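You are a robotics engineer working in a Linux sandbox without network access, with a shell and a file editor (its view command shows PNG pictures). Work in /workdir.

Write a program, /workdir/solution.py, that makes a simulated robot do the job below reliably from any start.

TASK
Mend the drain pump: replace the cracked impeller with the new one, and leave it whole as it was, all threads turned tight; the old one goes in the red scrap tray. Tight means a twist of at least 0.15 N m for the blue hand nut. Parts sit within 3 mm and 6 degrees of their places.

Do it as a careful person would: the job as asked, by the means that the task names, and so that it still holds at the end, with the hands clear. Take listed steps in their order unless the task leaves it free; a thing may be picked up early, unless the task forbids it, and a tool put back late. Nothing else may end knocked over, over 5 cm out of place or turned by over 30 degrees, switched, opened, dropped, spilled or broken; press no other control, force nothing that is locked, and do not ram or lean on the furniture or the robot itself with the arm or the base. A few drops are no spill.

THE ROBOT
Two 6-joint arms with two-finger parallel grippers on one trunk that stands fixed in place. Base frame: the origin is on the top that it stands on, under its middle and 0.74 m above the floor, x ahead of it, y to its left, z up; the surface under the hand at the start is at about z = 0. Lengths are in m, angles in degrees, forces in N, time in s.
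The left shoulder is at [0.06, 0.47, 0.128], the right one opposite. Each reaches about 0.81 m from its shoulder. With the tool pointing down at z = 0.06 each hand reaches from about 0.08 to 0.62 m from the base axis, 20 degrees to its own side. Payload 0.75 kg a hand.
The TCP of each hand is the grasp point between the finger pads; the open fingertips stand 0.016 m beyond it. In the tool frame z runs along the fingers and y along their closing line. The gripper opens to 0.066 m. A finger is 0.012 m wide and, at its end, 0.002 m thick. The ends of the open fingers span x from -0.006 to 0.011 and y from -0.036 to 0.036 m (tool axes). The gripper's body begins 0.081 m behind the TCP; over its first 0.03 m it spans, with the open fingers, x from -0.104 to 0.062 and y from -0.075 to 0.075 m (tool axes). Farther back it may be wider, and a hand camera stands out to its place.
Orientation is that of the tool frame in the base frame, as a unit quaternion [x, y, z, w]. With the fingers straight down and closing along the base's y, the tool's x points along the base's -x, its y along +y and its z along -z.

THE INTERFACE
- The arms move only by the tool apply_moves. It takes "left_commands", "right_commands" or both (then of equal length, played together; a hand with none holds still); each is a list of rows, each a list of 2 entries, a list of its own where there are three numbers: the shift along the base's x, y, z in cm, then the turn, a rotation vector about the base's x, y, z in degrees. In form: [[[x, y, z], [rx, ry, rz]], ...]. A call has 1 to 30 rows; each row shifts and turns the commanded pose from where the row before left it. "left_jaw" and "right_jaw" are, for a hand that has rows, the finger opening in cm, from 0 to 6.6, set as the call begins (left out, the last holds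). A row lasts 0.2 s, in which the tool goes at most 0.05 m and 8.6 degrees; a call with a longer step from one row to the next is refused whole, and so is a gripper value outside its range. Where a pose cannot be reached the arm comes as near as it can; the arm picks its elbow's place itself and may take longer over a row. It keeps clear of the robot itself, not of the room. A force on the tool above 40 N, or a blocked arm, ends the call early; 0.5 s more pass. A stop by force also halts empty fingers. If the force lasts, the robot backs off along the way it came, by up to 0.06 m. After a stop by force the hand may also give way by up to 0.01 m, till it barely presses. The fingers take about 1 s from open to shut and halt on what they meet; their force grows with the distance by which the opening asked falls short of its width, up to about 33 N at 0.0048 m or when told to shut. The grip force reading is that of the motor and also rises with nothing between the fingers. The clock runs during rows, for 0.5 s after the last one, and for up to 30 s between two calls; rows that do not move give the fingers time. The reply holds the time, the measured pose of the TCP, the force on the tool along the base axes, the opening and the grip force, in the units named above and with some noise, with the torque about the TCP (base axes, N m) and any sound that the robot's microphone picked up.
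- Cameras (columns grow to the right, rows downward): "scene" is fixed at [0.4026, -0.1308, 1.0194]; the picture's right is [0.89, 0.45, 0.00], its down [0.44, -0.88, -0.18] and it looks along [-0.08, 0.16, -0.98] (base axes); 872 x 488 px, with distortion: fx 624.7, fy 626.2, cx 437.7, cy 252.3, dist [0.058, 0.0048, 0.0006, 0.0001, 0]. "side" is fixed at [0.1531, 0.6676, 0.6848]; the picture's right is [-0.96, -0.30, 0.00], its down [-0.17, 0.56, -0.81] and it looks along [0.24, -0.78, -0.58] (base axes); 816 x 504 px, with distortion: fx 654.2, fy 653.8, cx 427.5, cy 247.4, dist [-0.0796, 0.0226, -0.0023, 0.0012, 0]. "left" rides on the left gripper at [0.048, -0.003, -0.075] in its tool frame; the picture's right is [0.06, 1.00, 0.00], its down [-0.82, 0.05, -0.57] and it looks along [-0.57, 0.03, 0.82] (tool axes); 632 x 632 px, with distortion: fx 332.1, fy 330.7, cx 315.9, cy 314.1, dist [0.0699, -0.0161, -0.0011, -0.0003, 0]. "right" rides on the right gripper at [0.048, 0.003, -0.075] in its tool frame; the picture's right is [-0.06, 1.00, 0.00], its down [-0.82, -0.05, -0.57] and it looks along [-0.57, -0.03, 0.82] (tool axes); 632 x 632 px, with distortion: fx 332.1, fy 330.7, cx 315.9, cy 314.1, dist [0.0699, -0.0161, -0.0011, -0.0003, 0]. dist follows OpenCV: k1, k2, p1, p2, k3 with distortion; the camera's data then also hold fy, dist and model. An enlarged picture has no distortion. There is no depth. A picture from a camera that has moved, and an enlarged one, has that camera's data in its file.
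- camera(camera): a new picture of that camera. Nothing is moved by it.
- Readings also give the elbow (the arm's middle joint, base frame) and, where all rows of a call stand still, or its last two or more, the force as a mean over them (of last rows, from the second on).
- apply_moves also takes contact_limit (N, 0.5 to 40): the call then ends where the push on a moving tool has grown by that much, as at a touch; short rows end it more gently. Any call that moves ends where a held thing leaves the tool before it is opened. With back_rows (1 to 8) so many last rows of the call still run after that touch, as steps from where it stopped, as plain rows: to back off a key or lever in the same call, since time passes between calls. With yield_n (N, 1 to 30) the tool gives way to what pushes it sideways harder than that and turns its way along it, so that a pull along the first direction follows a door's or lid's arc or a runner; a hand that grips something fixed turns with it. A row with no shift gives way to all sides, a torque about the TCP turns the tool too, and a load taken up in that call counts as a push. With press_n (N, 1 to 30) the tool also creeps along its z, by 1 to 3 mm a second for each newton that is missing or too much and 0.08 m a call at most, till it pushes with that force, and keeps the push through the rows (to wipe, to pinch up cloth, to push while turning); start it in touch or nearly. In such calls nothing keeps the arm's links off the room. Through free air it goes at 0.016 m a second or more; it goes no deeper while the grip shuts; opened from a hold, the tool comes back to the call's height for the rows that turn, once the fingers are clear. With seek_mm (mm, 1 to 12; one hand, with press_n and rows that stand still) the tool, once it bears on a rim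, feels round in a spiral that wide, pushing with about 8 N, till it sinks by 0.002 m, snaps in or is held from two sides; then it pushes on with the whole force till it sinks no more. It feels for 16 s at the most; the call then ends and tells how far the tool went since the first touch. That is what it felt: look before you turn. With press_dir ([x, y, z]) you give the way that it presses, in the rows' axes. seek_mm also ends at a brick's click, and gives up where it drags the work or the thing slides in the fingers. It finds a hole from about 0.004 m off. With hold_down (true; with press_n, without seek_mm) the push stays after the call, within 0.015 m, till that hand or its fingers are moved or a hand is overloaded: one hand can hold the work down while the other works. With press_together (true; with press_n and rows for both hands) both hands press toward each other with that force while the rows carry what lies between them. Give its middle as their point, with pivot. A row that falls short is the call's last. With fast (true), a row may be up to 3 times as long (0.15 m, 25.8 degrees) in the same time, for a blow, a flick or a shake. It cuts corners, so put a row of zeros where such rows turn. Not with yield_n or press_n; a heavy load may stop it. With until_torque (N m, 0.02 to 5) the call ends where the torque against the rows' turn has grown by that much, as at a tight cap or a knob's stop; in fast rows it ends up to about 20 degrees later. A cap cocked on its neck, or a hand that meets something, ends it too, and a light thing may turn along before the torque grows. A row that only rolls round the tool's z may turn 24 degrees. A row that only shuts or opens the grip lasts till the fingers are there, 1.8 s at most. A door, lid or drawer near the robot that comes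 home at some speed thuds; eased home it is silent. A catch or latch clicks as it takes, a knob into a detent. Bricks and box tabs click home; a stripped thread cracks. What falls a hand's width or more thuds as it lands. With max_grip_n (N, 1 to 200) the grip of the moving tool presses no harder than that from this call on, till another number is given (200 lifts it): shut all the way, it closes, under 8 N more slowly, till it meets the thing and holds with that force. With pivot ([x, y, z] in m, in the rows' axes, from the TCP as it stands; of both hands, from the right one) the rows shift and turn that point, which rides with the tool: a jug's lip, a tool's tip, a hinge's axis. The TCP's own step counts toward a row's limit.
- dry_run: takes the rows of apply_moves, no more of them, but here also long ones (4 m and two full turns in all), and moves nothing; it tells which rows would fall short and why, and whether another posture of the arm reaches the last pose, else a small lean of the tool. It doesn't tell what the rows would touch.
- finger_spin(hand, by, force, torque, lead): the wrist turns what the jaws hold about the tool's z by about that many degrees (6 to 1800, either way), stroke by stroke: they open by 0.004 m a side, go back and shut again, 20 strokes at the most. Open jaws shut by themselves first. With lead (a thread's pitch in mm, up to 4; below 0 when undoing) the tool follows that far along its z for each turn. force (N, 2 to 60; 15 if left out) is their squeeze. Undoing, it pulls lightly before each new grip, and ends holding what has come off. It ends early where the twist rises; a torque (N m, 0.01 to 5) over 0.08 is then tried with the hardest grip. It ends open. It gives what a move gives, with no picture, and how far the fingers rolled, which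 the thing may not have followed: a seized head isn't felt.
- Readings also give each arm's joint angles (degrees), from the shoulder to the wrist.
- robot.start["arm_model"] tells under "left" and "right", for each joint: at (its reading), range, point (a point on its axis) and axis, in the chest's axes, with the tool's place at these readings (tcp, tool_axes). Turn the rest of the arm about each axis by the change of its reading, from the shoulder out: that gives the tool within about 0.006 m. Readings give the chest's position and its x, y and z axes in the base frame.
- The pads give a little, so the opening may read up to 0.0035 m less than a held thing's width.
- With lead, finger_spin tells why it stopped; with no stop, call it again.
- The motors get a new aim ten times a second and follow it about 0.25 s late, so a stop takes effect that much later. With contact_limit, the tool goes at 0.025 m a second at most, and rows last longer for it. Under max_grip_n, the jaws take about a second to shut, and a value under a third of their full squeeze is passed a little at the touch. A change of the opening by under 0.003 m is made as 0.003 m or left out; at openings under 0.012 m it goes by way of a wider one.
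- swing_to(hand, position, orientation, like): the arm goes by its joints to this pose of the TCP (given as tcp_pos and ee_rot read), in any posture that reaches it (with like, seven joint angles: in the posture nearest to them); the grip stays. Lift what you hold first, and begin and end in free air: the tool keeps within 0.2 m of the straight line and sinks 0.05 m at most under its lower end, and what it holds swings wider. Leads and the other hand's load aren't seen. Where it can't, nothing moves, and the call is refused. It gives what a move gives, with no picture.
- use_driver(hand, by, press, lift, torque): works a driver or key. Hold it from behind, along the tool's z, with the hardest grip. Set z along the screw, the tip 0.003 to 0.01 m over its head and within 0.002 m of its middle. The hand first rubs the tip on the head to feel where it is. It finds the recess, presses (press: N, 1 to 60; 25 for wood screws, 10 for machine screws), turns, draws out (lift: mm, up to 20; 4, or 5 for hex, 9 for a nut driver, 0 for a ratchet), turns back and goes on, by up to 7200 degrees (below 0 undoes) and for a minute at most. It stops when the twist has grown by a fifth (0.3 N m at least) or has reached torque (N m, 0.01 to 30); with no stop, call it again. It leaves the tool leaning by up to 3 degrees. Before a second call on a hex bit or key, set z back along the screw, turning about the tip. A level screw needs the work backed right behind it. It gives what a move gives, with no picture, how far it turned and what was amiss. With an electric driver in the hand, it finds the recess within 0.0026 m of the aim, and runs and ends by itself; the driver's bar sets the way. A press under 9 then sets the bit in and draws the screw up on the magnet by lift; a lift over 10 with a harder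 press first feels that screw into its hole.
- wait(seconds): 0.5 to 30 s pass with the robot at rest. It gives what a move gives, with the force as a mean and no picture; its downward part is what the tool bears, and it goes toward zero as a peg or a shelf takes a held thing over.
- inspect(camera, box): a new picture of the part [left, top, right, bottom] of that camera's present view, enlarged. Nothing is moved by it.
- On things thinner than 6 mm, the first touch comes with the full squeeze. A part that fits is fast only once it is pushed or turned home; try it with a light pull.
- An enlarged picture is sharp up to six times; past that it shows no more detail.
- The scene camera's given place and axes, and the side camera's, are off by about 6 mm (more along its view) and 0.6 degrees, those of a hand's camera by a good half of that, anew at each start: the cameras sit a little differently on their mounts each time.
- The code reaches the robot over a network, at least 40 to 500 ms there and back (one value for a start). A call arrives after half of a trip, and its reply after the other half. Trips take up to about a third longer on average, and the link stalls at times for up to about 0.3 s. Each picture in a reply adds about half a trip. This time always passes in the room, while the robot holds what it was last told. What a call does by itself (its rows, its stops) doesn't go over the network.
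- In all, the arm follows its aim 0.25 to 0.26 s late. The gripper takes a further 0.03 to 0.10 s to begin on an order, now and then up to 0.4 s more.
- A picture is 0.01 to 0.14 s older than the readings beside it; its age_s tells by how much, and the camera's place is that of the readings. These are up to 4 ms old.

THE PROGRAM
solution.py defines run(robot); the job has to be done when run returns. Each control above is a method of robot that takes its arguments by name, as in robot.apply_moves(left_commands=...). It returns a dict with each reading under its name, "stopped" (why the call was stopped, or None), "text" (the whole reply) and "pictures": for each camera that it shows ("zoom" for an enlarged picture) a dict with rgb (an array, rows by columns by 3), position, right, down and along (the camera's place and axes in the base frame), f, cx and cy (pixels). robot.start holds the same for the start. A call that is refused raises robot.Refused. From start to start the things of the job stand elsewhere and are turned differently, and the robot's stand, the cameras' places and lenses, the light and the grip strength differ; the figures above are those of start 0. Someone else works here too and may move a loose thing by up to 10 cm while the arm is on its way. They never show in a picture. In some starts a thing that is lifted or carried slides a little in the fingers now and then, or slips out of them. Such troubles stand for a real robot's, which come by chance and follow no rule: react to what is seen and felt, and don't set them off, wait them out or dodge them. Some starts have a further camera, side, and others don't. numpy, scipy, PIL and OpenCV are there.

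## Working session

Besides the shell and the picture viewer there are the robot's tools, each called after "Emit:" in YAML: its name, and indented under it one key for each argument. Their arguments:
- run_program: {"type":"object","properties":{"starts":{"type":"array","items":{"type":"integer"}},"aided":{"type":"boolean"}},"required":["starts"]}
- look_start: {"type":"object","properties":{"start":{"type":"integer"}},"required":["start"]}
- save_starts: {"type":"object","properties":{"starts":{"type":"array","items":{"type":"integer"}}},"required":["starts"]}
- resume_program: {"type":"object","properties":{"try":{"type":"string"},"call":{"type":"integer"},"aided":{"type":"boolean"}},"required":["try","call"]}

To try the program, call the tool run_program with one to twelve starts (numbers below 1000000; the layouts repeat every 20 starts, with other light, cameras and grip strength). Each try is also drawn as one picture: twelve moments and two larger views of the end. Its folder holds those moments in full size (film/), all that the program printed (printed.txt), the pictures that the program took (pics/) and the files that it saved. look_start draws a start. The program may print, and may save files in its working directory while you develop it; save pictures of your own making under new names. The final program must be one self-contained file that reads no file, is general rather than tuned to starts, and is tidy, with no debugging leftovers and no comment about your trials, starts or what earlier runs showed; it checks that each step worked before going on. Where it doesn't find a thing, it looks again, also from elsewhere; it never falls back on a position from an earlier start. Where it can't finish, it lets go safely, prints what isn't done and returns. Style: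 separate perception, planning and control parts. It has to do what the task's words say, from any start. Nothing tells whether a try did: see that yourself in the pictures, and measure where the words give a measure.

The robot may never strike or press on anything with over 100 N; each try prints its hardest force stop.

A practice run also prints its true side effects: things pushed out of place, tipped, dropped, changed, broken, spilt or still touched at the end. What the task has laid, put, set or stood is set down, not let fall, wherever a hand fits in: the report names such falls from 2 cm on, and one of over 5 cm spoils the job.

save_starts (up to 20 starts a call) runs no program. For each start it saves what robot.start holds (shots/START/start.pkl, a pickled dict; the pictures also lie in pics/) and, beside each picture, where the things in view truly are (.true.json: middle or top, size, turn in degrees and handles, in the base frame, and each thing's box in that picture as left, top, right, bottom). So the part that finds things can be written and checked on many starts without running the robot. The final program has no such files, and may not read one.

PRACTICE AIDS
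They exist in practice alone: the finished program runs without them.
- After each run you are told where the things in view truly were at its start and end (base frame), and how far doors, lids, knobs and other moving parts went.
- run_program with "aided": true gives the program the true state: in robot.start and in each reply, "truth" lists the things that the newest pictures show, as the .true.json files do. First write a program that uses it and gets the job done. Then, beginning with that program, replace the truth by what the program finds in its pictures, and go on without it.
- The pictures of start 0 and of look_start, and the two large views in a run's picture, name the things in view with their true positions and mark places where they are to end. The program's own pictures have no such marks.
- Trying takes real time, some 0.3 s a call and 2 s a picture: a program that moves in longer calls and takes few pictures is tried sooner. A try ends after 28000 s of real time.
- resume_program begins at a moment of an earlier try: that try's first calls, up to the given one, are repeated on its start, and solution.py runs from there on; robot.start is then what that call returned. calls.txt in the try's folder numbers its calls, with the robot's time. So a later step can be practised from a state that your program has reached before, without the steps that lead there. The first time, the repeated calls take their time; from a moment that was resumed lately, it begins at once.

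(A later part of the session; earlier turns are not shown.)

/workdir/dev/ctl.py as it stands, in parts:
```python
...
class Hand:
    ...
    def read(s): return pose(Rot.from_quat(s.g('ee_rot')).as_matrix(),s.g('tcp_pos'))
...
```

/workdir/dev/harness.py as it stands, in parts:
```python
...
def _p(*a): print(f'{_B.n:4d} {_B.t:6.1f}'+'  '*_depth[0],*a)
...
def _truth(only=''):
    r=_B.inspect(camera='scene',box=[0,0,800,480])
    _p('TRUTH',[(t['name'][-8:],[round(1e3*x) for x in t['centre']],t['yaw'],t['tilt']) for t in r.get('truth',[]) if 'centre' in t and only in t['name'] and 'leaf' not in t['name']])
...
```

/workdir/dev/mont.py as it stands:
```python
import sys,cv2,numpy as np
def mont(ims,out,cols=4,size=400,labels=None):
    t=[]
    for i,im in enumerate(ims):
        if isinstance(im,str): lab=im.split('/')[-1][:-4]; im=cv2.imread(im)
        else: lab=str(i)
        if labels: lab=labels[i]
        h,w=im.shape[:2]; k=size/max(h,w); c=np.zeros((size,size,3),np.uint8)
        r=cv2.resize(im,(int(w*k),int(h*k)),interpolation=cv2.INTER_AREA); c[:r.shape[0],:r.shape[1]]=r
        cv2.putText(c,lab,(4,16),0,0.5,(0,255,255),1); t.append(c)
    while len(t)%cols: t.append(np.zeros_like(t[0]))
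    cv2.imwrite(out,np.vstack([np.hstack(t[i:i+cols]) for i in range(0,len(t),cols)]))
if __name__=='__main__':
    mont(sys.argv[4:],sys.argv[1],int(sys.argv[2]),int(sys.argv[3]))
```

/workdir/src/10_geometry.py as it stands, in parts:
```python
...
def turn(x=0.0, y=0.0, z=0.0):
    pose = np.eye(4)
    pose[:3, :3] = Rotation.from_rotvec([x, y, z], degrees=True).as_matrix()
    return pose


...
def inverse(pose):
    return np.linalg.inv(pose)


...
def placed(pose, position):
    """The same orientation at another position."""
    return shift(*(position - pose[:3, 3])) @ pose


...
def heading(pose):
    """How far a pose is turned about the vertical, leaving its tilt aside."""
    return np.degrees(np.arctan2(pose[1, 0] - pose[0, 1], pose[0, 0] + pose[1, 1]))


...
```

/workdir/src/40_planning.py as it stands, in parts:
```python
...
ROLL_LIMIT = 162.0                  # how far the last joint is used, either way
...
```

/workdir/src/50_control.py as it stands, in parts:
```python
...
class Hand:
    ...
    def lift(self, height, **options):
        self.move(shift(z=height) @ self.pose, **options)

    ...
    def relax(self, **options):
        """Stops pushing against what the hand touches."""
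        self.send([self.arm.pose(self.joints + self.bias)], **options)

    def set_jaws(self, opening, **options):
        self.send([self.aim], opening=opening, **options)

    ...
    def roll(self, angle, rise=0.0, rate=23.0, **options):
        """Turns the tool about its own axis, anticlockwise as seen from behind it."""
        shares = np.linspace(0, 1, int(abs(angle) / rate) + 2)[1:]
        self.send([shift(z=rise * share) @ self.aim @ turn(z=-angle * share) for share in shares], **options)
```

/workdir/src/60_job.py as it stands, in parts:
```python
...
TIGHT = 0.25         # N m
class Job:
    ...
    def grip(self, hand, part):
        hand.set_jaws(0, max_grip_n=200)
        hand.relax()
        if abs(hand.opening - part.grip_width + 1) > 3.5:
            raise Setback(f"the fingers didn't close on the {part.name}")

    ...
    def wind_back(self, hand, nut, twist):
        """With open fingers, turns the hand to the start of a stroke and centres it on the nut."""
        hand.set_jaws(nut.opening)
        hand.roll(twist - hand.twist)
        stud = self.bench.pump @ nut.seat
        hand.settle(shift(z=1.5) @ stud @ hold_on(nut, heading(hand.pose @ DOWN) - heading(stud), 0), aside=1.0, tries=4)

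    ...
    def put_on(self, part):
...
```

```bash
cd /workdir; cat src/50_control.py
```

```text
# ======================================================================================
# Control: one hand
# ======================================================================================

PLAY = np.array([0.12, 1.1, 0.33, 0.08, 0.18, 0.12])  # how far each joint trails its aim through friction
SAG = np.array([0.0, -0.4, 0.1, 0.0, -0.7, 0.0])      # about how far above each joint its aim has to lie
NEAR_VIEW, WIDE_VIEW = (0.1, 0.03, 0.9, 0.83), (0, 0, 1, 1)


class Setback(Exception):
    """A step has not worked, and may be tried again."""


class Hand:
    """Moves one arm to true poses, making up for its play, its sag and the error of its readings."""

    def __init__(self, robot, side):
        self.robot, self.side, self.reply = robot, side, robot.start
        self.arm = Arm(robot.start["arm_model"][side], np.array(robot.start["chest position"]))
        self.aim = placed(DOWN, self.arm.pose(self.joints - (0, PLAY[1], 0, 0, 0, 0))[:3, 3])
        self.bias = SAG
        self.offset, self.lean_error, self.roll_error = np.zeros(3), np.eye(4), np.eye(4)
        first_view = View(robot.start["pictures"][side])
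        self.picture_size = first_view.size
        self.given_eye = self.eye = inverse(self.read_pose) @ first_view.camera
        self.load = self.held = None  # the part in the fingers, and its pose in the tool's frame
        self.resting = False

    # ---- readings

    def reading(self, name):
        return np.array(self.reply[f"{self.side}_{name}"])

    @property
    def read_pose(self):
        return from_axes(Rotation.from_quat(self.reading("ee_rot")).as_matrix().T, 1000 * self.reading("tcp_pos"))

    @property
    def joints(self):
        return self.arm.solve(self.read_pose, self.reading("joint angles")[MOVING_JOINTS])

    @property
    def opening(self):
        return 1000 * float(self.reading("gripper_width"))

    @property
    def pose(self):
        return self.true_pose(self.read_pose)

    def true_pose(self, read):
        return placed(self.lean_error @ read @ self.roll_error, read[:3, 3] + self.offset)

    def as_read(self, true):
        return placed(inverse(self.lean_error) @ true @ inverse(self.roll_error), true[:3, 3] - self.offset)

    # ---- the camera

    def look(self, window=NEAR_VIEW):
        box = np.round(np.multiply(window, np.tile(self.picture_size, 2))).astype(int).tolist()
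        view = View(self.robot.inspect(camera=self.side, box=box)["pictures"]["zoom"])
        self.attach(view, self.true_pose(view.camera @ inverse(self.given_eye)))
        return view

    def attach(self, view, tool):
        view.tool, view.camera, view.screens = tool, tool @ self.eye, [(fingers(self.opening), tool)]

    def correct(self, view, true):
        """Takes in that the tool truly stood at this pose when the view was taken."""
        read = self.as_read(view.tool)
        self.roll_error = turn(z=heading(inverse(read) @ true))
        self.lean_error = placed(true @ inverse(read @ self.roll_error), np.zeros(3))
        self.offset = true[:3, 3] - read[:3, 3]
        self.attach(view, true)

    # ---- moves

    def send(self, aims, opening=None, **options):
        """Takes the commanded pose through the aims, in rows that are short enough."""
        if opening is not None:
            options[f"{self.side}_jaw"] = opening / 10
        rows, ends = [], [self.aim]
        for aim in aims:
            move, rotation = step_between(ends[-1], aim)
            pure_roll = np.linalg.norm(np.cross(rotation, aim[:3, 2])) < 0.05
            turn_limit = 23.5 if pure_roll else 8.4
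            count = int(max(1, np.ceil(np.linalg.norm(move) / 48), np.ceil(np.linalg.norm(rotation) / turn_limit)))
            for left in range(count, 0, -1):
                move, rotation = step_between(ends[-1], aim)
                move, rotation = np.round(move / left, 1), np.round(rotation / left, 2)
                rows.append([(move / 10).round(2).tolist(), rotation.tolist()])
                ends.append(stepped(ends[-1], move, rotation))
        for first in range(0, len(rows), 30):
            self.reply = self.robot.apply_moves(**{f"{self.side}_commands": rows[first:first + 30]}, **options)
            self.aim = ends[min(first + 30, len(rows))]
            if self.reply["stopped"] or "out of reach" in self.reply["text"]:
                self.aim = self.read_pose
                raise Setback(f"the {self.side} hand was stopped: {self.reply['stopped'] or 'out of reach'}")

    def lag(self):
        """How far each joint trails its aim, the bias apart."""
        joints = self.joints
        return self.arm.solve(self.aim, joints) - joints - self.bias

    def follow(self, path, learning=0.5, **options):
        """Moves through postures. Each joint's aim leads it by its play, in the way that it goes."""
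        start = posture = self.joints
        lead, way, aims = np.clip(self.lag(), -0.6 * PLAY, 0.6 * PLAY), np.zeros(6), []
        for joints in path:
            moves = np.abs(joints - posture) > (0.05, 0.07, 0.1, 0.1, 0.1, 0.1)
            way = np.where(moves, np.sign(joints - posture), way)
            lead, posture = np.where(moves, way * PLAY, lead), np.where(moves, joints, posture)
            aims.append(self.arm.pose(posture + lead + self.bias))
        self.send(aims, **options)
        lag, has_moved = self.lag(), (way != 0) & (np.abs(self.joints - start) > 0.1)
        self.bias = self.bias + learning * (lag - np.where(has_moved, way * PLAY, np.clip(lag, -0.7 * PLAY, 0.7 * PLAY)))

    def move(self, target, stride=25.0, **options):
        """Moves the tool along a straight line."""
        start, path = self.read_pose, [self.joints]
        move, rotation = step_between(start, self.as_read(target))
        count = int(max(1, np.ceil(np.linalg.norm(move) / stride), np.ceil(np.linalg.norm(rotation) / 6)))
        for share in np.linspace(0, 1, count + 1)[1:]:
            path.append(self.arm.solve(stepped(start, share * move, share * rotation), path[-1]))
        self.follow(path[1:], **options)

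    def settle(self, target, aside=0.6, tries=6):
        """Moves to a pose, and corrects until the readings agree."""
        for _ in range(tries):
            move, rotation = step_between(self.pose, target)
            if np.linalg.norm(move[:2]) < aside and abs(move[2]) < 1.5 and np.linalg.norm(rotation) < 0.8:
                return
            self.move(target)

    def travel(self, bench, target):
        """Goes to a pose over everything that stands in the way."""
        end = self.arm.posture(self.as_read(target))
        if end is None:
            end = wrap(self.arm.solve(self.as_read(target), self.arm.start))
        points = [gripper_points(self.opening), fingers(self.opening).corners]
        if self.load:
            points += [transform(self.held, np.vstack([self.load.shape.corners, self.load.shape.edges[::4, :3]]))]
        self.resting = False
        self.follow(plan_path(bench, self.arm, self.joints, end, np.vstack(points), self.load), learning=1)
        self.follow(self.arm.sweep([self.joints, end]))

    def rest(self, bench):
        if not self.resting:
            self.travel(bench, shift(self.arm.shoulder[0] + 230, self.arm.shoulder[1], 300) @ DOWN)
            self.resting = True

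    def lift(self, height, **options):
        self.move(shift(z=height) @ self.pose, **options)

    def lower(self, target, step=4.0):
        """Goes down along the target's plumb line, at most to the target. Tells whether something stopped it."""
        height = self.pose[2, 3] - target[2, 3]
        while height > 0:
            height = max(0, height - step)
            self.move(shift(z=height) @ target, learning=0)
            if self.pose[2, 3] - target[2, 3] - height > 3.2:
                return True
        return False

    def relax(self, **options):
        """Stops pushing against what the hand touches."""
        self.send([self.arm.pose(self.joints + self.bias)], **options)

    def set_jaws(self, opening, **options):
        self.send([self.aim], opening=opening, **options)

    @property
    def twist(self):
        """The last joint's angle, counted anticlockwise as seen from behind the hand."""
        return -self.arm.roll_sign * self.joints[5]

    def roll(self, angle, rise=0.0, rate=23.0, **options):
        """Turns the tool about its own axis, anticlockwise as seen from behind it."""
        shares = np.linspace(0, 1, int(abs(angle) / rate) + 2)[1:]
        self.send([shift(z=rise * share) @ self.aim @ turn(z=-angle * share) for share in shares], **options)
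```

```bash
cd /workdir; cat src/60_job.py; cat dev/harness.py dev/build.py
```

```text
# ======================================================================================
# Control: the job
# ======================================================================================

LEANS = (0, 8, -8, 16, -16, 24, -24, 32, -32)
THREAD_START = 6.5   # how far over its seat a nut comes off its thread
TIGHT = 0.25         # N m


class Job:
    def __init__(self, robot):
        self.robot, self.bench = robot, Bench()
        self.hands = [Hand(robot, "left"), Hand(robot, "right")]
        self.scene_size = View(robot.start["pictures"]["scene"]).size
        self.scene_error = np.eye(4)

    # ---- looking

    def look_at_scene(self):
        for hand in self.hands:
            hand.rest(self.bench)
        view = View(self.robot.inspect(camera="scene", box=[0, 0, *self.scene_size.tolist()])["pictures"]["zoom"])
        view.camera = self.scene_error @ view.camera
        return view

    def survey(self):
        bench = self.bench
        view = self.look_at_scene()
        for hand in self.hands:
            eye = calibrate_eye(hand.look(WIDE_VIEW), hand.opening)
            if eye is None:
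                raise Setback("the fingers don't show clearly")
            hand.eye = eye
        bench.place_pump(levelled(find_pump(view)[0].pose))
        bench.tray, bench.leaflet = find_tray(view), find_leaflet(view)
        seen_at = bench.pump
        hand = min(self.hands, key=lambda hand: hand.arm.stretch(bench.pump @ DOWN))
        hand.travel(bench, shift(*bench.pump[:2, 3], 195) @ DOWN)
        close = hand.look(WIDE_VIEW)
        guesses = [bench.pump @ turn(z=angle + flip) for angle in range(-9, 10, 3) for flip in (0, 180)]
        match = search(close, CLOSED_PUMP, guesses, (15, 15, 8, 2, 2, 6), reach=80, keep=6)
        if match.quality < 0.55:
            raise Setback("the pump isn't where the scene camera shows it")
        angle = heading(seen_at) + 180 * (abs(wrap(heading(match.pose) - heading(seen_at))) > 90)
        bench.place_pump(shift(*match.pose[:2, 3]) @ turn(z=angle))
        hand.correct(close, bench.pump @ inverse(match.pose) @ close.tool)
        self.scene_error = shift(*(bench.pump - seen_at)[:2, 3])
        view.camera = self.scene_error @ view.camera
        bench.tray, bench.leaflet, bench.bare = find_tray(view), find_leaflet(view), from_above(view, is_table)
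        bench.new_impeller.pose = stray_places(view, bench, bench.new_impeller)[0]

    def take_bearings(self, hand):
        """Corrects the hand's pose by a look at the pump, and the pose of what it holds."""
        bench, view = self.bench, hand.look()
        screened = view
        if hand.load:
            self.check_load(hand, view)
            screened = view.behind((hand.load.shape, view.tool @ hand.held))
        match = search(screened, bench.pump_bodies(), [bench.pump], (6, 6, 6, 2, 2, 3), reach=24)
        if match.quality < 0.7:
            guesses = [shift(z=height) @ bench.pump @ turn(z=angle) for angle in range(-6, 7, 3) for height in (-5, 0, 5)]
            match = search(screened, bench.pump_bodies(), guesses, (8, 8, 8, 2, 2, 4), reach=70, keep=5)
        if match.quality < 0.5:
            raise Setback("the pump doesn't show clearly")
        hand.correct(view, bench.pump @ inverse(match.pose) @ view.tool)
        return view

    def check_load(self, hand, view):
        part = hand.load
        if hand.opening < part.grip_width - 5:
            raise Setback(f"the {part.name} isn't in the hand")
        match = match_held(view, part, hand.held)
        if match.quality > 0.4:
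            hand.held = match.pose

    def spot(self, hand, part, reach):
        """Finds a part that stands on the table in the hand's view."""
        view = hand.look().behind(*self.bench.bodies(but=part))
        match = match_part(view, part, part.pose, (10, 10, 4, 1, 1, 6), reach)
        if match.quality < 0.5:
            part.pose = None
            raise Setback(f"the {part.name} isn't where it was")
        angle = heading(part.pose) + wrap(heading(match.pose) - heading(part.pose), part.period) if part.period else heading(part.pose)
        part.pose = shift(*match.pose[:3, 3]) @ turn(z=angle)

    def search_for(self, part):
        view = self.look_at_scene()
        places = stray_places(view, self.bench, part)
        if not places:
            raise Setback(f"the {part.name} is nowhere to be seen")
        part.pose = places[0]

    # ---- handling

    def plan(self, part, goals, leans):
        if part.pose is None:
            self.search_for(part)
        plan = plan_transfer(self.bench, self.hands, part, goals, leans)
        if plan is None:
            raise Setback(f"no hand can take the {part.name} to its place")
        for hand in self.hands:
            if hand is not plan.hand:
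                hand.rest(self.bench)
        return plan

    def reach_for(self, part, plan):
        """Brings the open fingers round a part."""
        hand, bench = plan.hand, self.bench
        hand.travel(bench, shift(z=max(25, headroom(bench, part, part.pose))) @ part.pose @ plan.hold)
        hand.set_jaws(part.opening)
        if part.fitted:
            self.take_bearings(hand)
        else:
            tool = part.pose @ plan.hold
            self.spot(hand, part, reach=60)
            plan.hold = placed(inverse(part.pose) @ tool, np.zeros(3))
            plan.hold = hold_on(part, heading(plan.hold @ DOWN), plan.lean)
        hand.settle(shift(z=20) @ part.pose @ plan.hold, aside=1.5)
        hand.move(part.pose @ plan.hold)
        if part.fitted:
            self.take_bearings(hand)
        else:
            self.spot(hand, part, reach=24)
        hand.settle(part.pose @ plan.hold, aside=0.8)

    def grip(self, hand, part):
        hand.set_jaws(0, max_grip_n=200)
        hand.relax()
        if abs(hand.opening - part.grip_width + 1) > 3.5:
            raise Setback(f"the fingers didn't close on the {part.name}")

    def lift_out(self, hand, part):
        hand.load, hand.held = part, centred(inverse(hand.pose) @ part.pose)
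        height, part.fitted = headroom(self.bench, part, part.pose), False
        hand.move(shift(z=height) @ part.pose @ inverse(hand.held), stride=8)
        part.pose = None
        self.check_load(hand, hand.look())

    def let_go(self, hand):
        part, hand.load = hand.load, None
        part.pose = hand.pose @ hand.held
        hand.relax()
        hand.set_jaws(part.opening)

    def set_down(self, hand, goal):
        part = hand.load
        hand.travel(self.bench, shift(z=25) @ goal @ inverse(hand.held))
        self.check_load(hand, hand.look())
        hand.move(shift(z=8) @ goal @ inverse(hand.held))
        if not hand.lower(shift(z=-15) @ goal @ inverse(hand.held)):
            raise Setback(f"the {part.name} doesn't meet the table")
        self.let_go(hand)
        part.pose = levelled(part.pose)
        hand.lift(45)

    def insert(self, hand, goal):
        """Slides the held part onto its place in the pump."""
        part = hand.load
        above = shift(z=part.mouth + 3 - goal[2, 3]) @ goal
        hand.travel(self.bench, shift(z=6) @ above @ inverse(hand.held))
        for _ in range(8):
            for _ in range(4):
                self.take_bearings(hand)
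                move, rotation = step_between(hand.pose @ hand.held, above)
                if np.linalg.norm(move[:2]) < 0.6 and abs(move[2]) < 2 and np.linalg.norm(rotation[:2]) < 1.5:
                    break
                hand.settle(above @ inverse(hand.held), aside=0.4)
            hand.lower(shift(z=-6) @ goal @ inverse(hand.held))
            self.take_bearings(hand)
            if (hand.pose @ hand.held)[2, 3] < goal[2, 3] + 1.5:
                return
            hand.relax()
            hand.move(above @ inverse(hand.held))
        raise Setback(f"the {part.name} doesn't go onto its place")

    # ---- the nuts

    def wind_back(self, hand, nut, twist):
        """With open fingers, turns the hand to the start of a stroke and centres it on the nut."""
        hand.set_jaws(nut.opening)
        hand.roll(twist - hand.twist)
        stud = self.bench.pump @ nut.seat
        hand.settle(shift(z=1.5) @ stud @ hold_on(nut, heading(hand.pose @ DOWN) - heading(stud), 0), aside=1.0, tries=4)

    def unscrew(self, hand, nut):
        for _ in range(14):
            self.wind_back(hand, nut, -ROLL_LIMIT)
            self.grip(hand, nut)
            hand.roll(ROLL_LIMIT - hand.twist, rise=0.9)
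            before = hand.pose
            hand.lift(5, learning=0)
            if hand.pose[2, 3] - before[2, 3] > 2.5:
                nut.pose = shift(z=THREAD_START + hand.pose[2, 3] - before[2, 3]) @ self.bench.pump @ nut.seat
                return
            hand.relax()
        raise Setback("a nut doesn't come off")

    def screw_on(self, hand, nut):
        for _ in range(14):
            self.wind_back(hand, nut, ROLL_LIMIT)
            self.grip(hand, nut)
            hand.lift(-2, learning=0)
            hand.roll(-ROLL_LIMIT - hand.twist, rise=-0.9, until_torque=TIGHT)
            hand.relax()
        raise Setback("a nut doesn't come tight")

    # ---- steps

    def take_off(self, part):
        is_nut = part in self.bench.nuts
        plan = self.plan(part, lambda arm: free_spots(self.bench, arm, part), (0,) if is_nut else LEANS)
        hand = plan.hand
        self.reach_for(part, plan)
        if is_nut:
            self.unscrew(hand, part)
        else:
            self.grip(hand, part)
        self.lift_out(hand, part)
        if is_nut:
            hand.held = hand.held @ turn(z=heading(inverse(plan.hold @ hand.held)))
        self.set_down(hand, plan.goal)

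    def scrap(self, part):
        spots = [self.bench.tray @ shift(z=TRAY_FLOOR) @ turn(z=angle) for angle in range(0, 360, 30)]
        plan = self.plan(part, lambda arm: spots, LEANS)
        self.reach_for(part, plan)
        self.grip(plan.hand, part)
        self.lift_out(plan.hand, part)
        self.set_down(plan.hand, plan.goal)

    def put_on(self, part):
        is_nut = part in self.bench.nuts
        seat = self.bench.pump @ shift(z=THREAD_START * is_nut) @ part.seat
        goals = [seat @ turn(z=angle) for angle in range(0, 360, 15 if is_nut else part.period or 360)]
        plan = self.plan(part, lambda arm: goals, (0,) if is_nut else LEANS)
        hand, tool = plan.hand, plan.goal @ plan.hold
        self.reach_for(part, plan)
        self.grip(hand, part)
        self.lift_out(hand, part)
        goal = min(goals, key=lambda goal: abs(heading(inverse(tool @ hand.held) @ goal)))
        self.insert(hand, goal)
        self.let_go(hand)
        part.fitted = True
        if is_nut:
            self.screw_on(hand, part)
        hand.lift(25)

    def attempt(self, step, *arguments):
        for _ in range(4):
            try:
                return step(*arguments)
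            except Setback as setback:
                print(f"Trying again: {setback}.")
                if any(hand.load for hand in self.hands):
                    raise
        raise Setback("too many setbacks")

    def steps(self):
        bench = self.bench
        return [(self.survey, ()),
                *[(self.take_off, (part,)) for part in (*bench.nuts, bench.cover, bench.sieve)],
                (self.scrap, (bench.old_impeller,)),
                *[(self.put_on, (part,)) for part in (bench.new_impeller, bench.sieve, bench.cover, *bench.nuts)]]


def run(robot):
    for step, arguments in Job(robot).steps():
        step(*arguments)
# ---------------- development harness (appended to the program by dev/build.py) ----------------
import pickle as _pk, io as _io, os as _os, time as _time, traceback as _tb, functools as _ft
np.set_printoptions(linewidth=220,suppress=True,precision=1)
class _Bot:
    def __init__(s,r): s.r=r; s.start=r.start; s.Refused=r.Refused; s.n=0; s.t=r.start.get('time',0); s.truth=None; s.last=r.start
    def __getattr__(s,k):
        f=getattr(s.r,k)
        def g(**a):
            s.n+=1; r=f(**a); s.t=r.get('time',s.t); s.truth=r.get('truth',s.truth); s.last=r
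            if r.get('stopped'): _p('STOP',r['stopped'])
            return r
        return g
_B=None; _depth=[0]; _views=[0]
def _p(*a): print(f'{_B.n:4d} {_B.t:6.1f}'+'  '*_depth[0],*a)
def _sh(T): return 'None' if T is None else f'{np.round(T[:3,3],1)} r{np.round(turn_of(T),1)}'
def _hs(T): return f'{np.round(T[:3,3],1)} lean{np.round(np.degrees(T[:2,2]),1)} yaw{heading(T@DOWN):.0f}'
class _P(_pk.Pickler):
    def persistent_id(s,o):
        if o is _B: return '_B'
        if isinstance(o,(type,Shape)) or callable(o):
            for k,v in globals().items():
                if v is o and not k.startswith('_'): return k
class _U(_pk.Unpickler):
    def persistent_load(s,k): return globals()[k]
def _dump(o,f):
    with open(f,'wb') as h: _P(h).dump(o)
def _wrap(owner,name,before=None,after=None,indent=False):
    f=getattr(owner,name) if owner else globals()[name]
    @_ft.wraps(f)
    def g(*a,**k):
        if before: before(*a,**k)
        _depth[0]+=indent
        try: r=f(*a,**k)
        finally: _depth[0]-=indent
        if after: after(r,*a,**k)
        return r
    if owner: setattr(owner,name,g)
    else: globals()[name]=g
def _searched(m,view,bodies,guesses,spread,reach=30,keep=3):
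    names={id(v):k for k,v in globals().items() if isinstance(v,Shape)}
    d=step_between(guesses[0],m.pose); _p(f'search#{_views[0]}',names.get(id(bodies[0][0]),'?'),len(bodies),f'q={m.quality:.2f} n={m.samples} d',d[0],d[1],'at',m.pose[:3,3])
    _dump(dict(rgb=view.rgb.astype(np.uint8),focal=view.focal,centre=view.centre,camera=view.camera,tool=getattr(view,'tool',None),screens=view.screens,bodies=bodies,guesses=guesses,spread=spread,reach=reach,keep=keep,match=m),f's{_views[0]:03d}.pkl'); _views[0]+=1
_wrap(None,'search',after=_searched)
_wrap(None,'plan_transfer',after=lambda p,b,h,part,*a:_p('plan',p and (p.hand.side,p.lean,_hs(part.pose@p.hold),'->',_hs(p.goal@p.hold))))
_wrap(Hand,'correct',after=lambda r,h,*a:_p('corr',h.offset,turn_of(h.lean_error),round(turn_of(h.roll_error)[2],1),'at',_hs(h.pose),'held '+_sh(DOWN@h.held) if h.load else ''))
_wrap(Hand,'travel',after=lambda r,h,b,t,**k:_p('travel',h.side,_hs(t),'miss',step_between(t,h.pose)[0],'bias',h.bias))
_wrap(Hand,'settle',after=lambda r,h,t,**k:_p('settle miss',*step_between(t,h.pose)))
def _moved(r,h,t,**k):
    if k.get('learning')==0: _p('  step miss',step_between(t,h.pose)[0],'z',round(h.pose[2,3],1),'F',h.reading('contact_force'))
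_wrap(Hand,'move',after=_moved)
_wrap(Hand,'roll',after=lambda r,h,a,**k:_p('roll',round(a),_hs(h.pose),'F',h.reading('contact_force'),'T',h.reading('wrist_torque').tolist(),'w',round(h.opening,1)))
for _n,_f in list(vars(Job).items()):
    if callable(_f) and not _n.startswith('_') and _n not in('steps','attempt','wind_back','grip','plan','take_bearings','check_load','spot'):
        _wrap(Job,_n,before=lambda j,*a,_n=_n,**k:_p('>',_n,*[x.name if isinstance(x,Part) else f'{x.side} w={x.opening:.1f}' for x in a if isinstance(x,(Part,Hand))]),indent=True)
def _truth(only=''):
    r=_B.inspect(camera='scene',box=[0,0,800,480])
    _p('TRUTH',[(t['name'][-8:],[round(1e3*x) for x in t['centre']],t['yaw'],t['tilt']) for t in r.get('truth',[]) if 'centre' in t and only in t['name'] and 'leaf' not in t['name']])
_run=run
def run(robot):
    global _B
    _B=_Bot(robot)
    if RESUME:
        job,_B.n=_U(open(f'/workdir/runs/{RESUME[0]}/job{RESUME[1]}.pkl','rb')).load(); first=RESUME[1]
        r=_B.wait(seconds=0.5)
        for h in job.hands: h.reply=r
    else: job,first=Job(_B),0
    try:
        if 'experiment' in globals(): return experiment(job)
        for i,(step,arguments) in enumerate(job.steps()):
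            if i<first: continue
            _dump((job,_B.n),f'job{i}.pkl'); _p(f'=== step {i}')
            if i>=UNTIL: break
            job.attempt(step,*arguments)
    except Exception: print(''.join(l for l in _tb.format_exc().splitlines(True) if 'File' in l and ', in g' not in l)[-500:],_tb.format_exc()[-200:])
"""build.py final | build.py dev [run step] [until=N] [exp=file]"""
import sys,glob
src='\n\n'.join(open(f).read() for f in sorted(glob.glob('/workdir/src/*.py')))
if sys.argv[1]=='dev':
    kw=dict(a.split('=') for a in sys.argv[2:] if '=' in a); pos=[a for a in sys.argv[2:] if '=' not in a]
    src+=f"\n\nRESUME={(pos[0],int(pos[1])) if pos else None}\nUNTIL={kw.get('until',99)}\n"+open('/workdir/dev/harness.py').read()
    if 'exp' in kw: src+=open(kw['exp']).read()
    if pos: print([l for l in open(f'/workdir/runs/{pos[0]}/printed.txt') if f'=== step {pos[1]}\n' in l])
open('/workdir/solution.py','w').write(src); compile(src,'s','exec')
```

```bash
cd /workdir; python3 - <<'EOF'
import re
p='src/50_control.py'; s=open(p).read()
s=s.replace('''            if self.reply["stopped"] or "out of reach" in self.reply["text"]:
                self.aim = self.read_pose
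''','''            if self.reply["stopped"] and "until_torque" in options and "torque" in self.reply["stopped"]:
                self.aim = placed(self.aim @ turn(z=heading(inverse(self.aim) @ self.read_pose)), self.aim[:3, 3])
                return
            if self.reply["stopped"] or "out of reach" in self.reply["text"]:
                self.aim = self.read_pose
''')
open(p,'w').write(s)
EOF
cat > dev/e_screw.py <<'EOF'
def experiment(job):
    nut=job.bench.nuts[0]
    def screw_on(hand,nut):
        _truth('nut')
        for i in range(10):
            job.wind_back(hand, nut, ROLL_LIMIT)
            job.grip(hand, nut)
            hand.lift(-2, learning=0)
            t0=hand.twist
            hand.roll(-ROLL_LIMIT - hand.twist, rise=-0.9, until_torque=TIGHT)
            st=hand.reply['stopped']
            _p('rolled',hand.twist-t0, hand.reply['text'][:300] if st else '')
            hand.relax()
            _truth('nut')
            if st: break
        hand.set_jaws(nut.opening)
    job.screw_on=screw_on
    job.put_on(nut)
EOF
python3 dev/build.py dev 018_start5 9 exp=dev/e_screw.py; cat dev/lib.py; cat dev/see.py
```

```text
[' 456  613.7 === step 9\n']
"""dev helpers: loads the program's parts into this namespace"""
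import glob,pickle,sys,os
for _f in sorted(glob.glob('/workdir/src/*.py')): exec(compile(open(_f).read(),_f,'exec'))
np.set_printoptions(linewidth=200,suppress=True,precision=2)
from mont import mont
def sh(T): return f'{np.round(T[:3,3],1)} r{np.round(turn_of(T),1)}'
def overlay(view,bodies,pose,blockers=(),im=None,k=2):
    if im is None: im=cv2.resize(view.rgb[...,::-1].astype(np.uint8),None,fx=k,fy=k,interpolation=cv2.INTER_CUBIC)
    e=moved_edges(pose,visible_edges(view.behind(*blockers),bodies,pose)); e=e[view.contains(view.pixels(e[:,:3]))]
    if len(e)==0: return im
    u,n=view.project(e); off,w=view.nearest_edges(u,n,2)
    for p,o,ww in zip(u,off,w):
        cv2.circle(im,tuple(np.round(((p+.5)*k-.5)*16).astype(int)),int(11*k),(0,255,0) if ww>0.5 and abs(o)<0.8 else (0,255,255) if ww>0 and abs(o)<0.8 else (0,0,255),-1,cv2.LINE_AA,4)
    return im
def mm(T): T=T.copy(); T[:3,3]*=1e3; return T
def dims(items,model,p,free,reaches=(6,4,3,2,2)):
    """items: (view,pose,spread,blockers); coordinate-free joint fit of dimensions and poses"""
    p=dict(p); poses=[i[1] for i in items]; nf=len(free)
    for reach in reaches:
      for it in range(2):
        B=model(p); Bk=[model({**p,k:p[k]+0.05}) for k in free]; N=nf+6*len(items); H=np.zeros((N,N)); g=np.zeros(N); R=[]
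        for i,(v,T0,sp,bl) in enumerate(items):
            T=poses[i]; e=moved_edges(T,visible_edges(v,B,T)); e=e[v.contains(v.pixels(e[:,:3]))]; u,n=v.project(e); r,w=v.nearest_edges(u,n,reach); R.append(r[w>.5])
            d=transform(inverse(v.camera),e[:,:3])[:,2:]; G=np.c_[n*v.focal,((v.centre-u)*n).sum(1)]/d@v.camera[:3,:3].T
            Jm=np.zeros((len(r),N)); Jm[:,nf+6*i:nf+6*i+6]=np.c_[G,np.radians(np.cross(e[:,:3]-T[:3,3],G))]
            from scipy.spatial import cKDTree
            for k in range(nf):
                f=moved_edges(T,visible_edges(v,Bk[k],T)); dd,j=cKDTree(f*[1,1,1,5,5,5]).query(e*[1,1,1,5,5,5]); dv=f[j,:3]-e[:,:3]
                Jm[:,k]=np.where(dd<0.3,(dv*G).sum(1)/0.05,0)
            W=w/(1+(r/(0.25*reach))**2)**2; H+=Jm.T@(W[:,None]*Jm); g+=Jm.T@(W*r)
            s=slice(nf+6*i,nf+6*i+6); K=np.diag(1/np.square(sp,dtype=float)); H[s,s]+=K; g[s]-=K@np.hstack(step_between(T0,T))
        H[:nf,:nf]+=np.eye(nf); x=np.linalg.solve(H,g)
        for k in range(nf): p[free[k]]+=x[k]
        poses=[stepped(T,x[nf+6*i:nf+6*i+3],x[nf+6*i+3:nf+6*i+6]) for i,T in enumerate(poses)]
    sd=np.sqrt(np.diag(np.linalg.inv(H))); print('med',np.median(np.abs(np.hstack(R))).round(2),' '.join(f'{k}={p[k]:.2f}({s:.2f})' for k,s in zip(free,sd)))
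    return p,poses
def rest(k): return pickle.load(open(glob.glob(f'/workdir/runs/01[45]_start{k}/rest.pkl')[0],'rb'))
def bgr(v): return np.clip(v.rgb[...,::-1],0,255).astype(np.uint8).copy()
def wide(ims,out,cols,w):
    t=[cv2.resize(i,(w,int(w*ims[0].shape[0]/ims[0].shape[1])),interpolation=cv2.INTER_AREA) for i in ims]
    for k,i in enumerate(t): cv2.putText(i,str(k),(4,16),0,0.5,(0,255,255),1)
    while len(t)%cols: t.append(0*t[0])
    cv2.imwrite(out,np.vstack([np.hstack(t[i:i+cols]) for i in range(0,len(t),cols)]))
class _U(pickle.Unpickler):
    def persistent_load(s,k): return globals().get(k)
def load(run,n):
    D=_U(open(f'/workdir/runs/{run}/s{n:03d}.pkl','rb')).load(); c=D['camera']
    v=View(dict(rgb=D['rgb'],f=D['focal'][0],fy=D['focal'][1],cx=D['centre'][0]+.5,cy=D['centre'][1]+.5,right=c[:3,0],down=c[:3,1],along=c[:3,2],position=c[:3,3]/1e3))
    v.tool=D['tool']; v.screens=D['screens']; return v,D
def name(D): return [k for k,v in globals().items() if v is D['bodies'][0][0]][0]
"""see.py run cols size n n n ..."""
from lib import *
run=sys.argv[1]; out=[]; lab=[]
for n in sys.argv[4:]:
    r=run
    if ':' in n: r,n=n.split(':')
    v,D=load(r,int(n)); out.append(overlay(v,D['bodies'],D['match'].pose)); lab.append(f"{n} q{D['match'].quality:.2f}")
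mont(out,'/workdir/v/m.png',int(sys.argv[2]),int(sys.argv[3]),lab)
```

Emit:
resume_program:
  try: "018_start5"
  call: 456
  aided: true

```text
start 5: the program ran to its end; ended at 622 s after 3 calls; force stops 1, the hardest at 103 N; side effects: none; picture: runs/019_start5/film.png
truly, at the start (base frame, m): new impeller middle [0.169, -0.043, 0.014], turned -121.0 degrees; fluff sieve middle [0.28, 0.1, 0.103], turned -90.0 degrees; pump cover middle [0.28, 0.1, 0.121], turned -90.0 degrees; blue hand nut middle [0.28, 0.166, 0.113], turned -90.0 degrees; blue hand nut middle [0.28, 0.034, 0.113], turned -90.0 degrees; red scrap tray top [0.28, -0.24, 0.003], turned -90.0 degrees; red scrap tray middle [0.28, -0.24, 0.018], turned -90.0 degrees; leaflet middle [0.571, 0.014, 0.133], turned -95.0 degrees
truly, at the end (base frame, m): new impeller middle [0.28, 0.099, 0.092], turned -152.0 degrees; fluff sieve middle [0.281, 0.099, 0.107], turned -92.0 degrees; pump cover middle [0.284, 0.329, 0.027], turned -91.0 degrees; blue hand nut middle [0.167, 0.159, 0.013], turned -16.0 degrees; blue hand nut middle [0.366, 0.22, 0.013], turned -73.0 degrees; cracked impeller middle [0.279, -0.237, 0.018], turned -153.0 degrees; red scrap tray top [0.28, -0.24, 0.003], turned -90.0 degrees; red scrap tray middle [0.28, -0.24, 0.018], turned -90.0 degrees
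 457  614.1 > put_on hand nut
 457  614.1   plan ('left', 0, '[163.  158.4  20.5] lean[0. 0.] yaw75', '->', '[277.8 163.  130. ] lean[0. 0.] yaw0')
 457  614.1   > reach_for hand nut
 459  621.4     STOP stopped in row 8 (left hand): the force on the tool passed its limit at 103 N (the readings are from after the stop); the commanded pose is now the measured one
  File "solution.py", line 1346, in run
  File "solution.py", line 1370, in experiment
  File "solution.py", line 1243, in put_on
  File "solution.py", line 1115, in reach_for
  File "solution.py", line 969, in travel
  File "solution.py", line 938, in follow
  File "solution.py", line 922, in send
 h>.Setback: the left hand was stopped: stopped in row 8 (left hand): the force on the tool passed its limit at 103 N (the readings are from after the stop); the commanded pose is now the measured one
```

```bash
cd /workdir; ls runs/018_start5 | head -50; grep -n "===" runs/018_start5/printed.txt; tail -30 runs/018_start5/printed.txt | cut -c1-200; tail -8 runs/018_start5/calls.txt | cut -c1-200; echo; tail -8 runs/019_start5/calls.txt | cut -c1-200
```

```text
calls.txt
film
film.png
job6.pkl
job7.pkl
job8.pkl
job9.pkl
pics
printed.txt
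s000.pkl
s001.pkl
s002.pkl
s003.pkl
s004.pkl
s005.pkl
s006.pkl
s007.pkl
s008.pkl
s009.pkl
s010.pkl
s011.pkl
s012.pkl
s013.pkl
s014.pkl
s015.pkl
s016.pkl
s017.pkl
s018.pkl
s019.pkl
s020.pkl
s021.pkl
s022.pkl
s023.pkl
s024.pkl
s025.pkl
s026.pkl
s027.pkl
s028.pkl
s029.pkl
s030.pkl
s031.pkl
s032.pkl
s033.pkl
s034.pkl
s035.pkl
s036.pkl
s037.pkl
s038.pkl
s039.pkl
s040.pkl
1: 240  373.8 === step 6
71: 308  457.6 === step 7
108: 355  511.1 === step 8
209: 456  613.7 === step 9
 426  583.7     corr [ 2.1 -0.   0.7] [ 0.1  0.8 -0. ] 3.5 at [277.6  96.2 171.5] lean[-0.6 -0.4] yaw0 held [  0.7   0.3 -52.4] r[ 0.4 -0.7 -0.1]
 432  590.6     settle miss [ 0.  -0.1 -0.1] [ 0.   0.  -0.2]
 433  590.6     search#68 COVER 1 q=0.84 n=424 d [0.  0.3 0. ] [-0.4  0.  -0. ] at [-0.7  0.3 52.4]
 433  590.6     search#69 PUMP 3 q=0.78 n=236 d [-0.1 -0.2 -0. ] [-0.  0. -0.] at [277.4  96.8  -0. ]
 433  590.6     corr [2.2 0.2 0.7] [ 0.1  0.8 -0. ] 3.5 at [277.5  97.2 173.6] lean[-0.7 -0.4] yaw-0 held [  0.7   0.3 -52.4] r[ 0.4 -0.6 -0.1]
 434  592.4       step miss [ 0.6 -0.4  2. ] z 171.6 F [ 2.9 -6.2  0.5]
 435  593.4       step miss [0.3 0.3 3.9] z 169.5 F [0.8 0.4 5.2]
 436  593.4     search#70 COVER 1 q=0.85 n=422 d [ 0.   0.2 -0. ] [-0.2 -0.   0.1] at [-0.7  0.2 52.4]
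 436  593.4     search#71 PUMP 3 q=0.80 n=237 d [0.2 0.2 0.2] [-0. -0.  0.] at [277.7  97.2   0.2]
 436  593.4     corr [ 2.2 -0.1  0.6] [ 0.1  0.9 -0. ] 3.5 at [277.6  97.1 169.4] lean[-0.6 -0.6] yaw-0 held [  0.7   0.2 -52.4] r[ 0.2 -0.7 -0.1]
 439  596.1     search#72 COVER 1 q=0.85 n=423 d [-0.   0.1 -0. ] [-0.2 -0.1 -0.1] at [-0.8  0.1 52.3]
 439  596.1     search#73 PUMP 3 q=0.84 n=210 d [ 0.1 -0.3 -0.2] [ 0.  0. -0.] at [277.6  96.8  -0.2]
 439  596.1     corr [2.  0.2 0.7] [ 0.1  0.8 -0. ] 3.5 at [276.5  99.1 171.8] lean[-1. -0.] yaw-0 held [  0.8   0.1 -52.3] r[ 0.2 -0.7 -0.1]
 443  600.9     settle miss [ 0.3 -0.2  0.3] [ 0.  -0.1 -0.1]
 444  600.9     search#74 COVER 1 q=0.85 n=422 d [0.  0.1 0. ] [-0.2  0.   0. ] at [-0.8  0.1 52.4]
 444  600.9     search#75 PUMP 3 q=0.76 n=254 d [-0.1  0.1 -0.1] [ 0.  0. -0.] at [277.4  97.1  -0.1]
 444  600.9     corr [2.  0.1 0.8] [ 0.1  0.8 -0. ] 3.5 at [277.6  96.7 174. ] lean[-0.6 -0.1] yaw-0 held [  0.8   0.1 -52.4] r[ 0.2 -0.7 -0.1]
 445  602.7       step miss [-0.   0.2  1.6] z 171.6 F [ 1.  -2.6  2.1]
 446  603.7       step miss [0.8 0.6 1.6] z 167.6 F [ 2.6 -1.2  3.6]
 447  604.7       step miss [1.1 0.5 1.1] z 163.1 F [ 2.2 -1.7  2.9]
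 448  605.7       step miss [1.  0.8 1.5] z 159.5 F [ 3.  -2.9  2.3]
 449  606.7       step miss [0.9 1.2 1.7] z 155.7 F [ 2.3 -1.7  3.1]
 450  607.8       step miss [0.7 1.1 1.8] z 151.8 F [ 1.6 -0.9  2.4]
 451  608.8       step miss [0.6 1.3 1.4] z 147.4 F [ 2.4 -1.1  3.3]
 452  609.8       step miss [1.3 1.4 3.2] z 145.2 F [ 2.4 -1.1 12.2]
 453  609.8     search#76 COVER 1 q=0.77 n=425 d [ 0.5 -0.  -0.1] [0.  0.7 0.2] at [-0.3 -0.  52.2]
 453  609.8     search#77 PUMP 3 q=0.86 n=255 d [ 1.4  0.5 -0.8] [-0.4  0.5  0. ] at [278.9  97.5  -0.8]
 453  609.8     corr [-0.6 -1.3  1.6] [ 0.5  0.3 -0. ] 3.5 at [276.1  97.  146. ] lean[-0.1  0.1] yaw0 held [  0.3  -0.  -52.2] r[-0.   0.  -0.3]
 453  609.8   > let_go left w=27.1
 456  613.7 === step 9
449 606.7 s apply_moves
450 607.8 s apply_moves
451 608.8 s apply_moves
452 609.8 s apply_moves
453 610.1 s inspect
454 611.4 s apply_moves
455 612.6 s apply_moves
456 613.7 s apply_moves

452 608.5 s apply_moves
453 608.8 s inspect
454 610.1 s apply_moves
455 611.7 s apply_moves
456 612.8 s apply_moves
457 614.1 s wait
458 619.2 s apply_moves
459 621.4 s apply_moves
```

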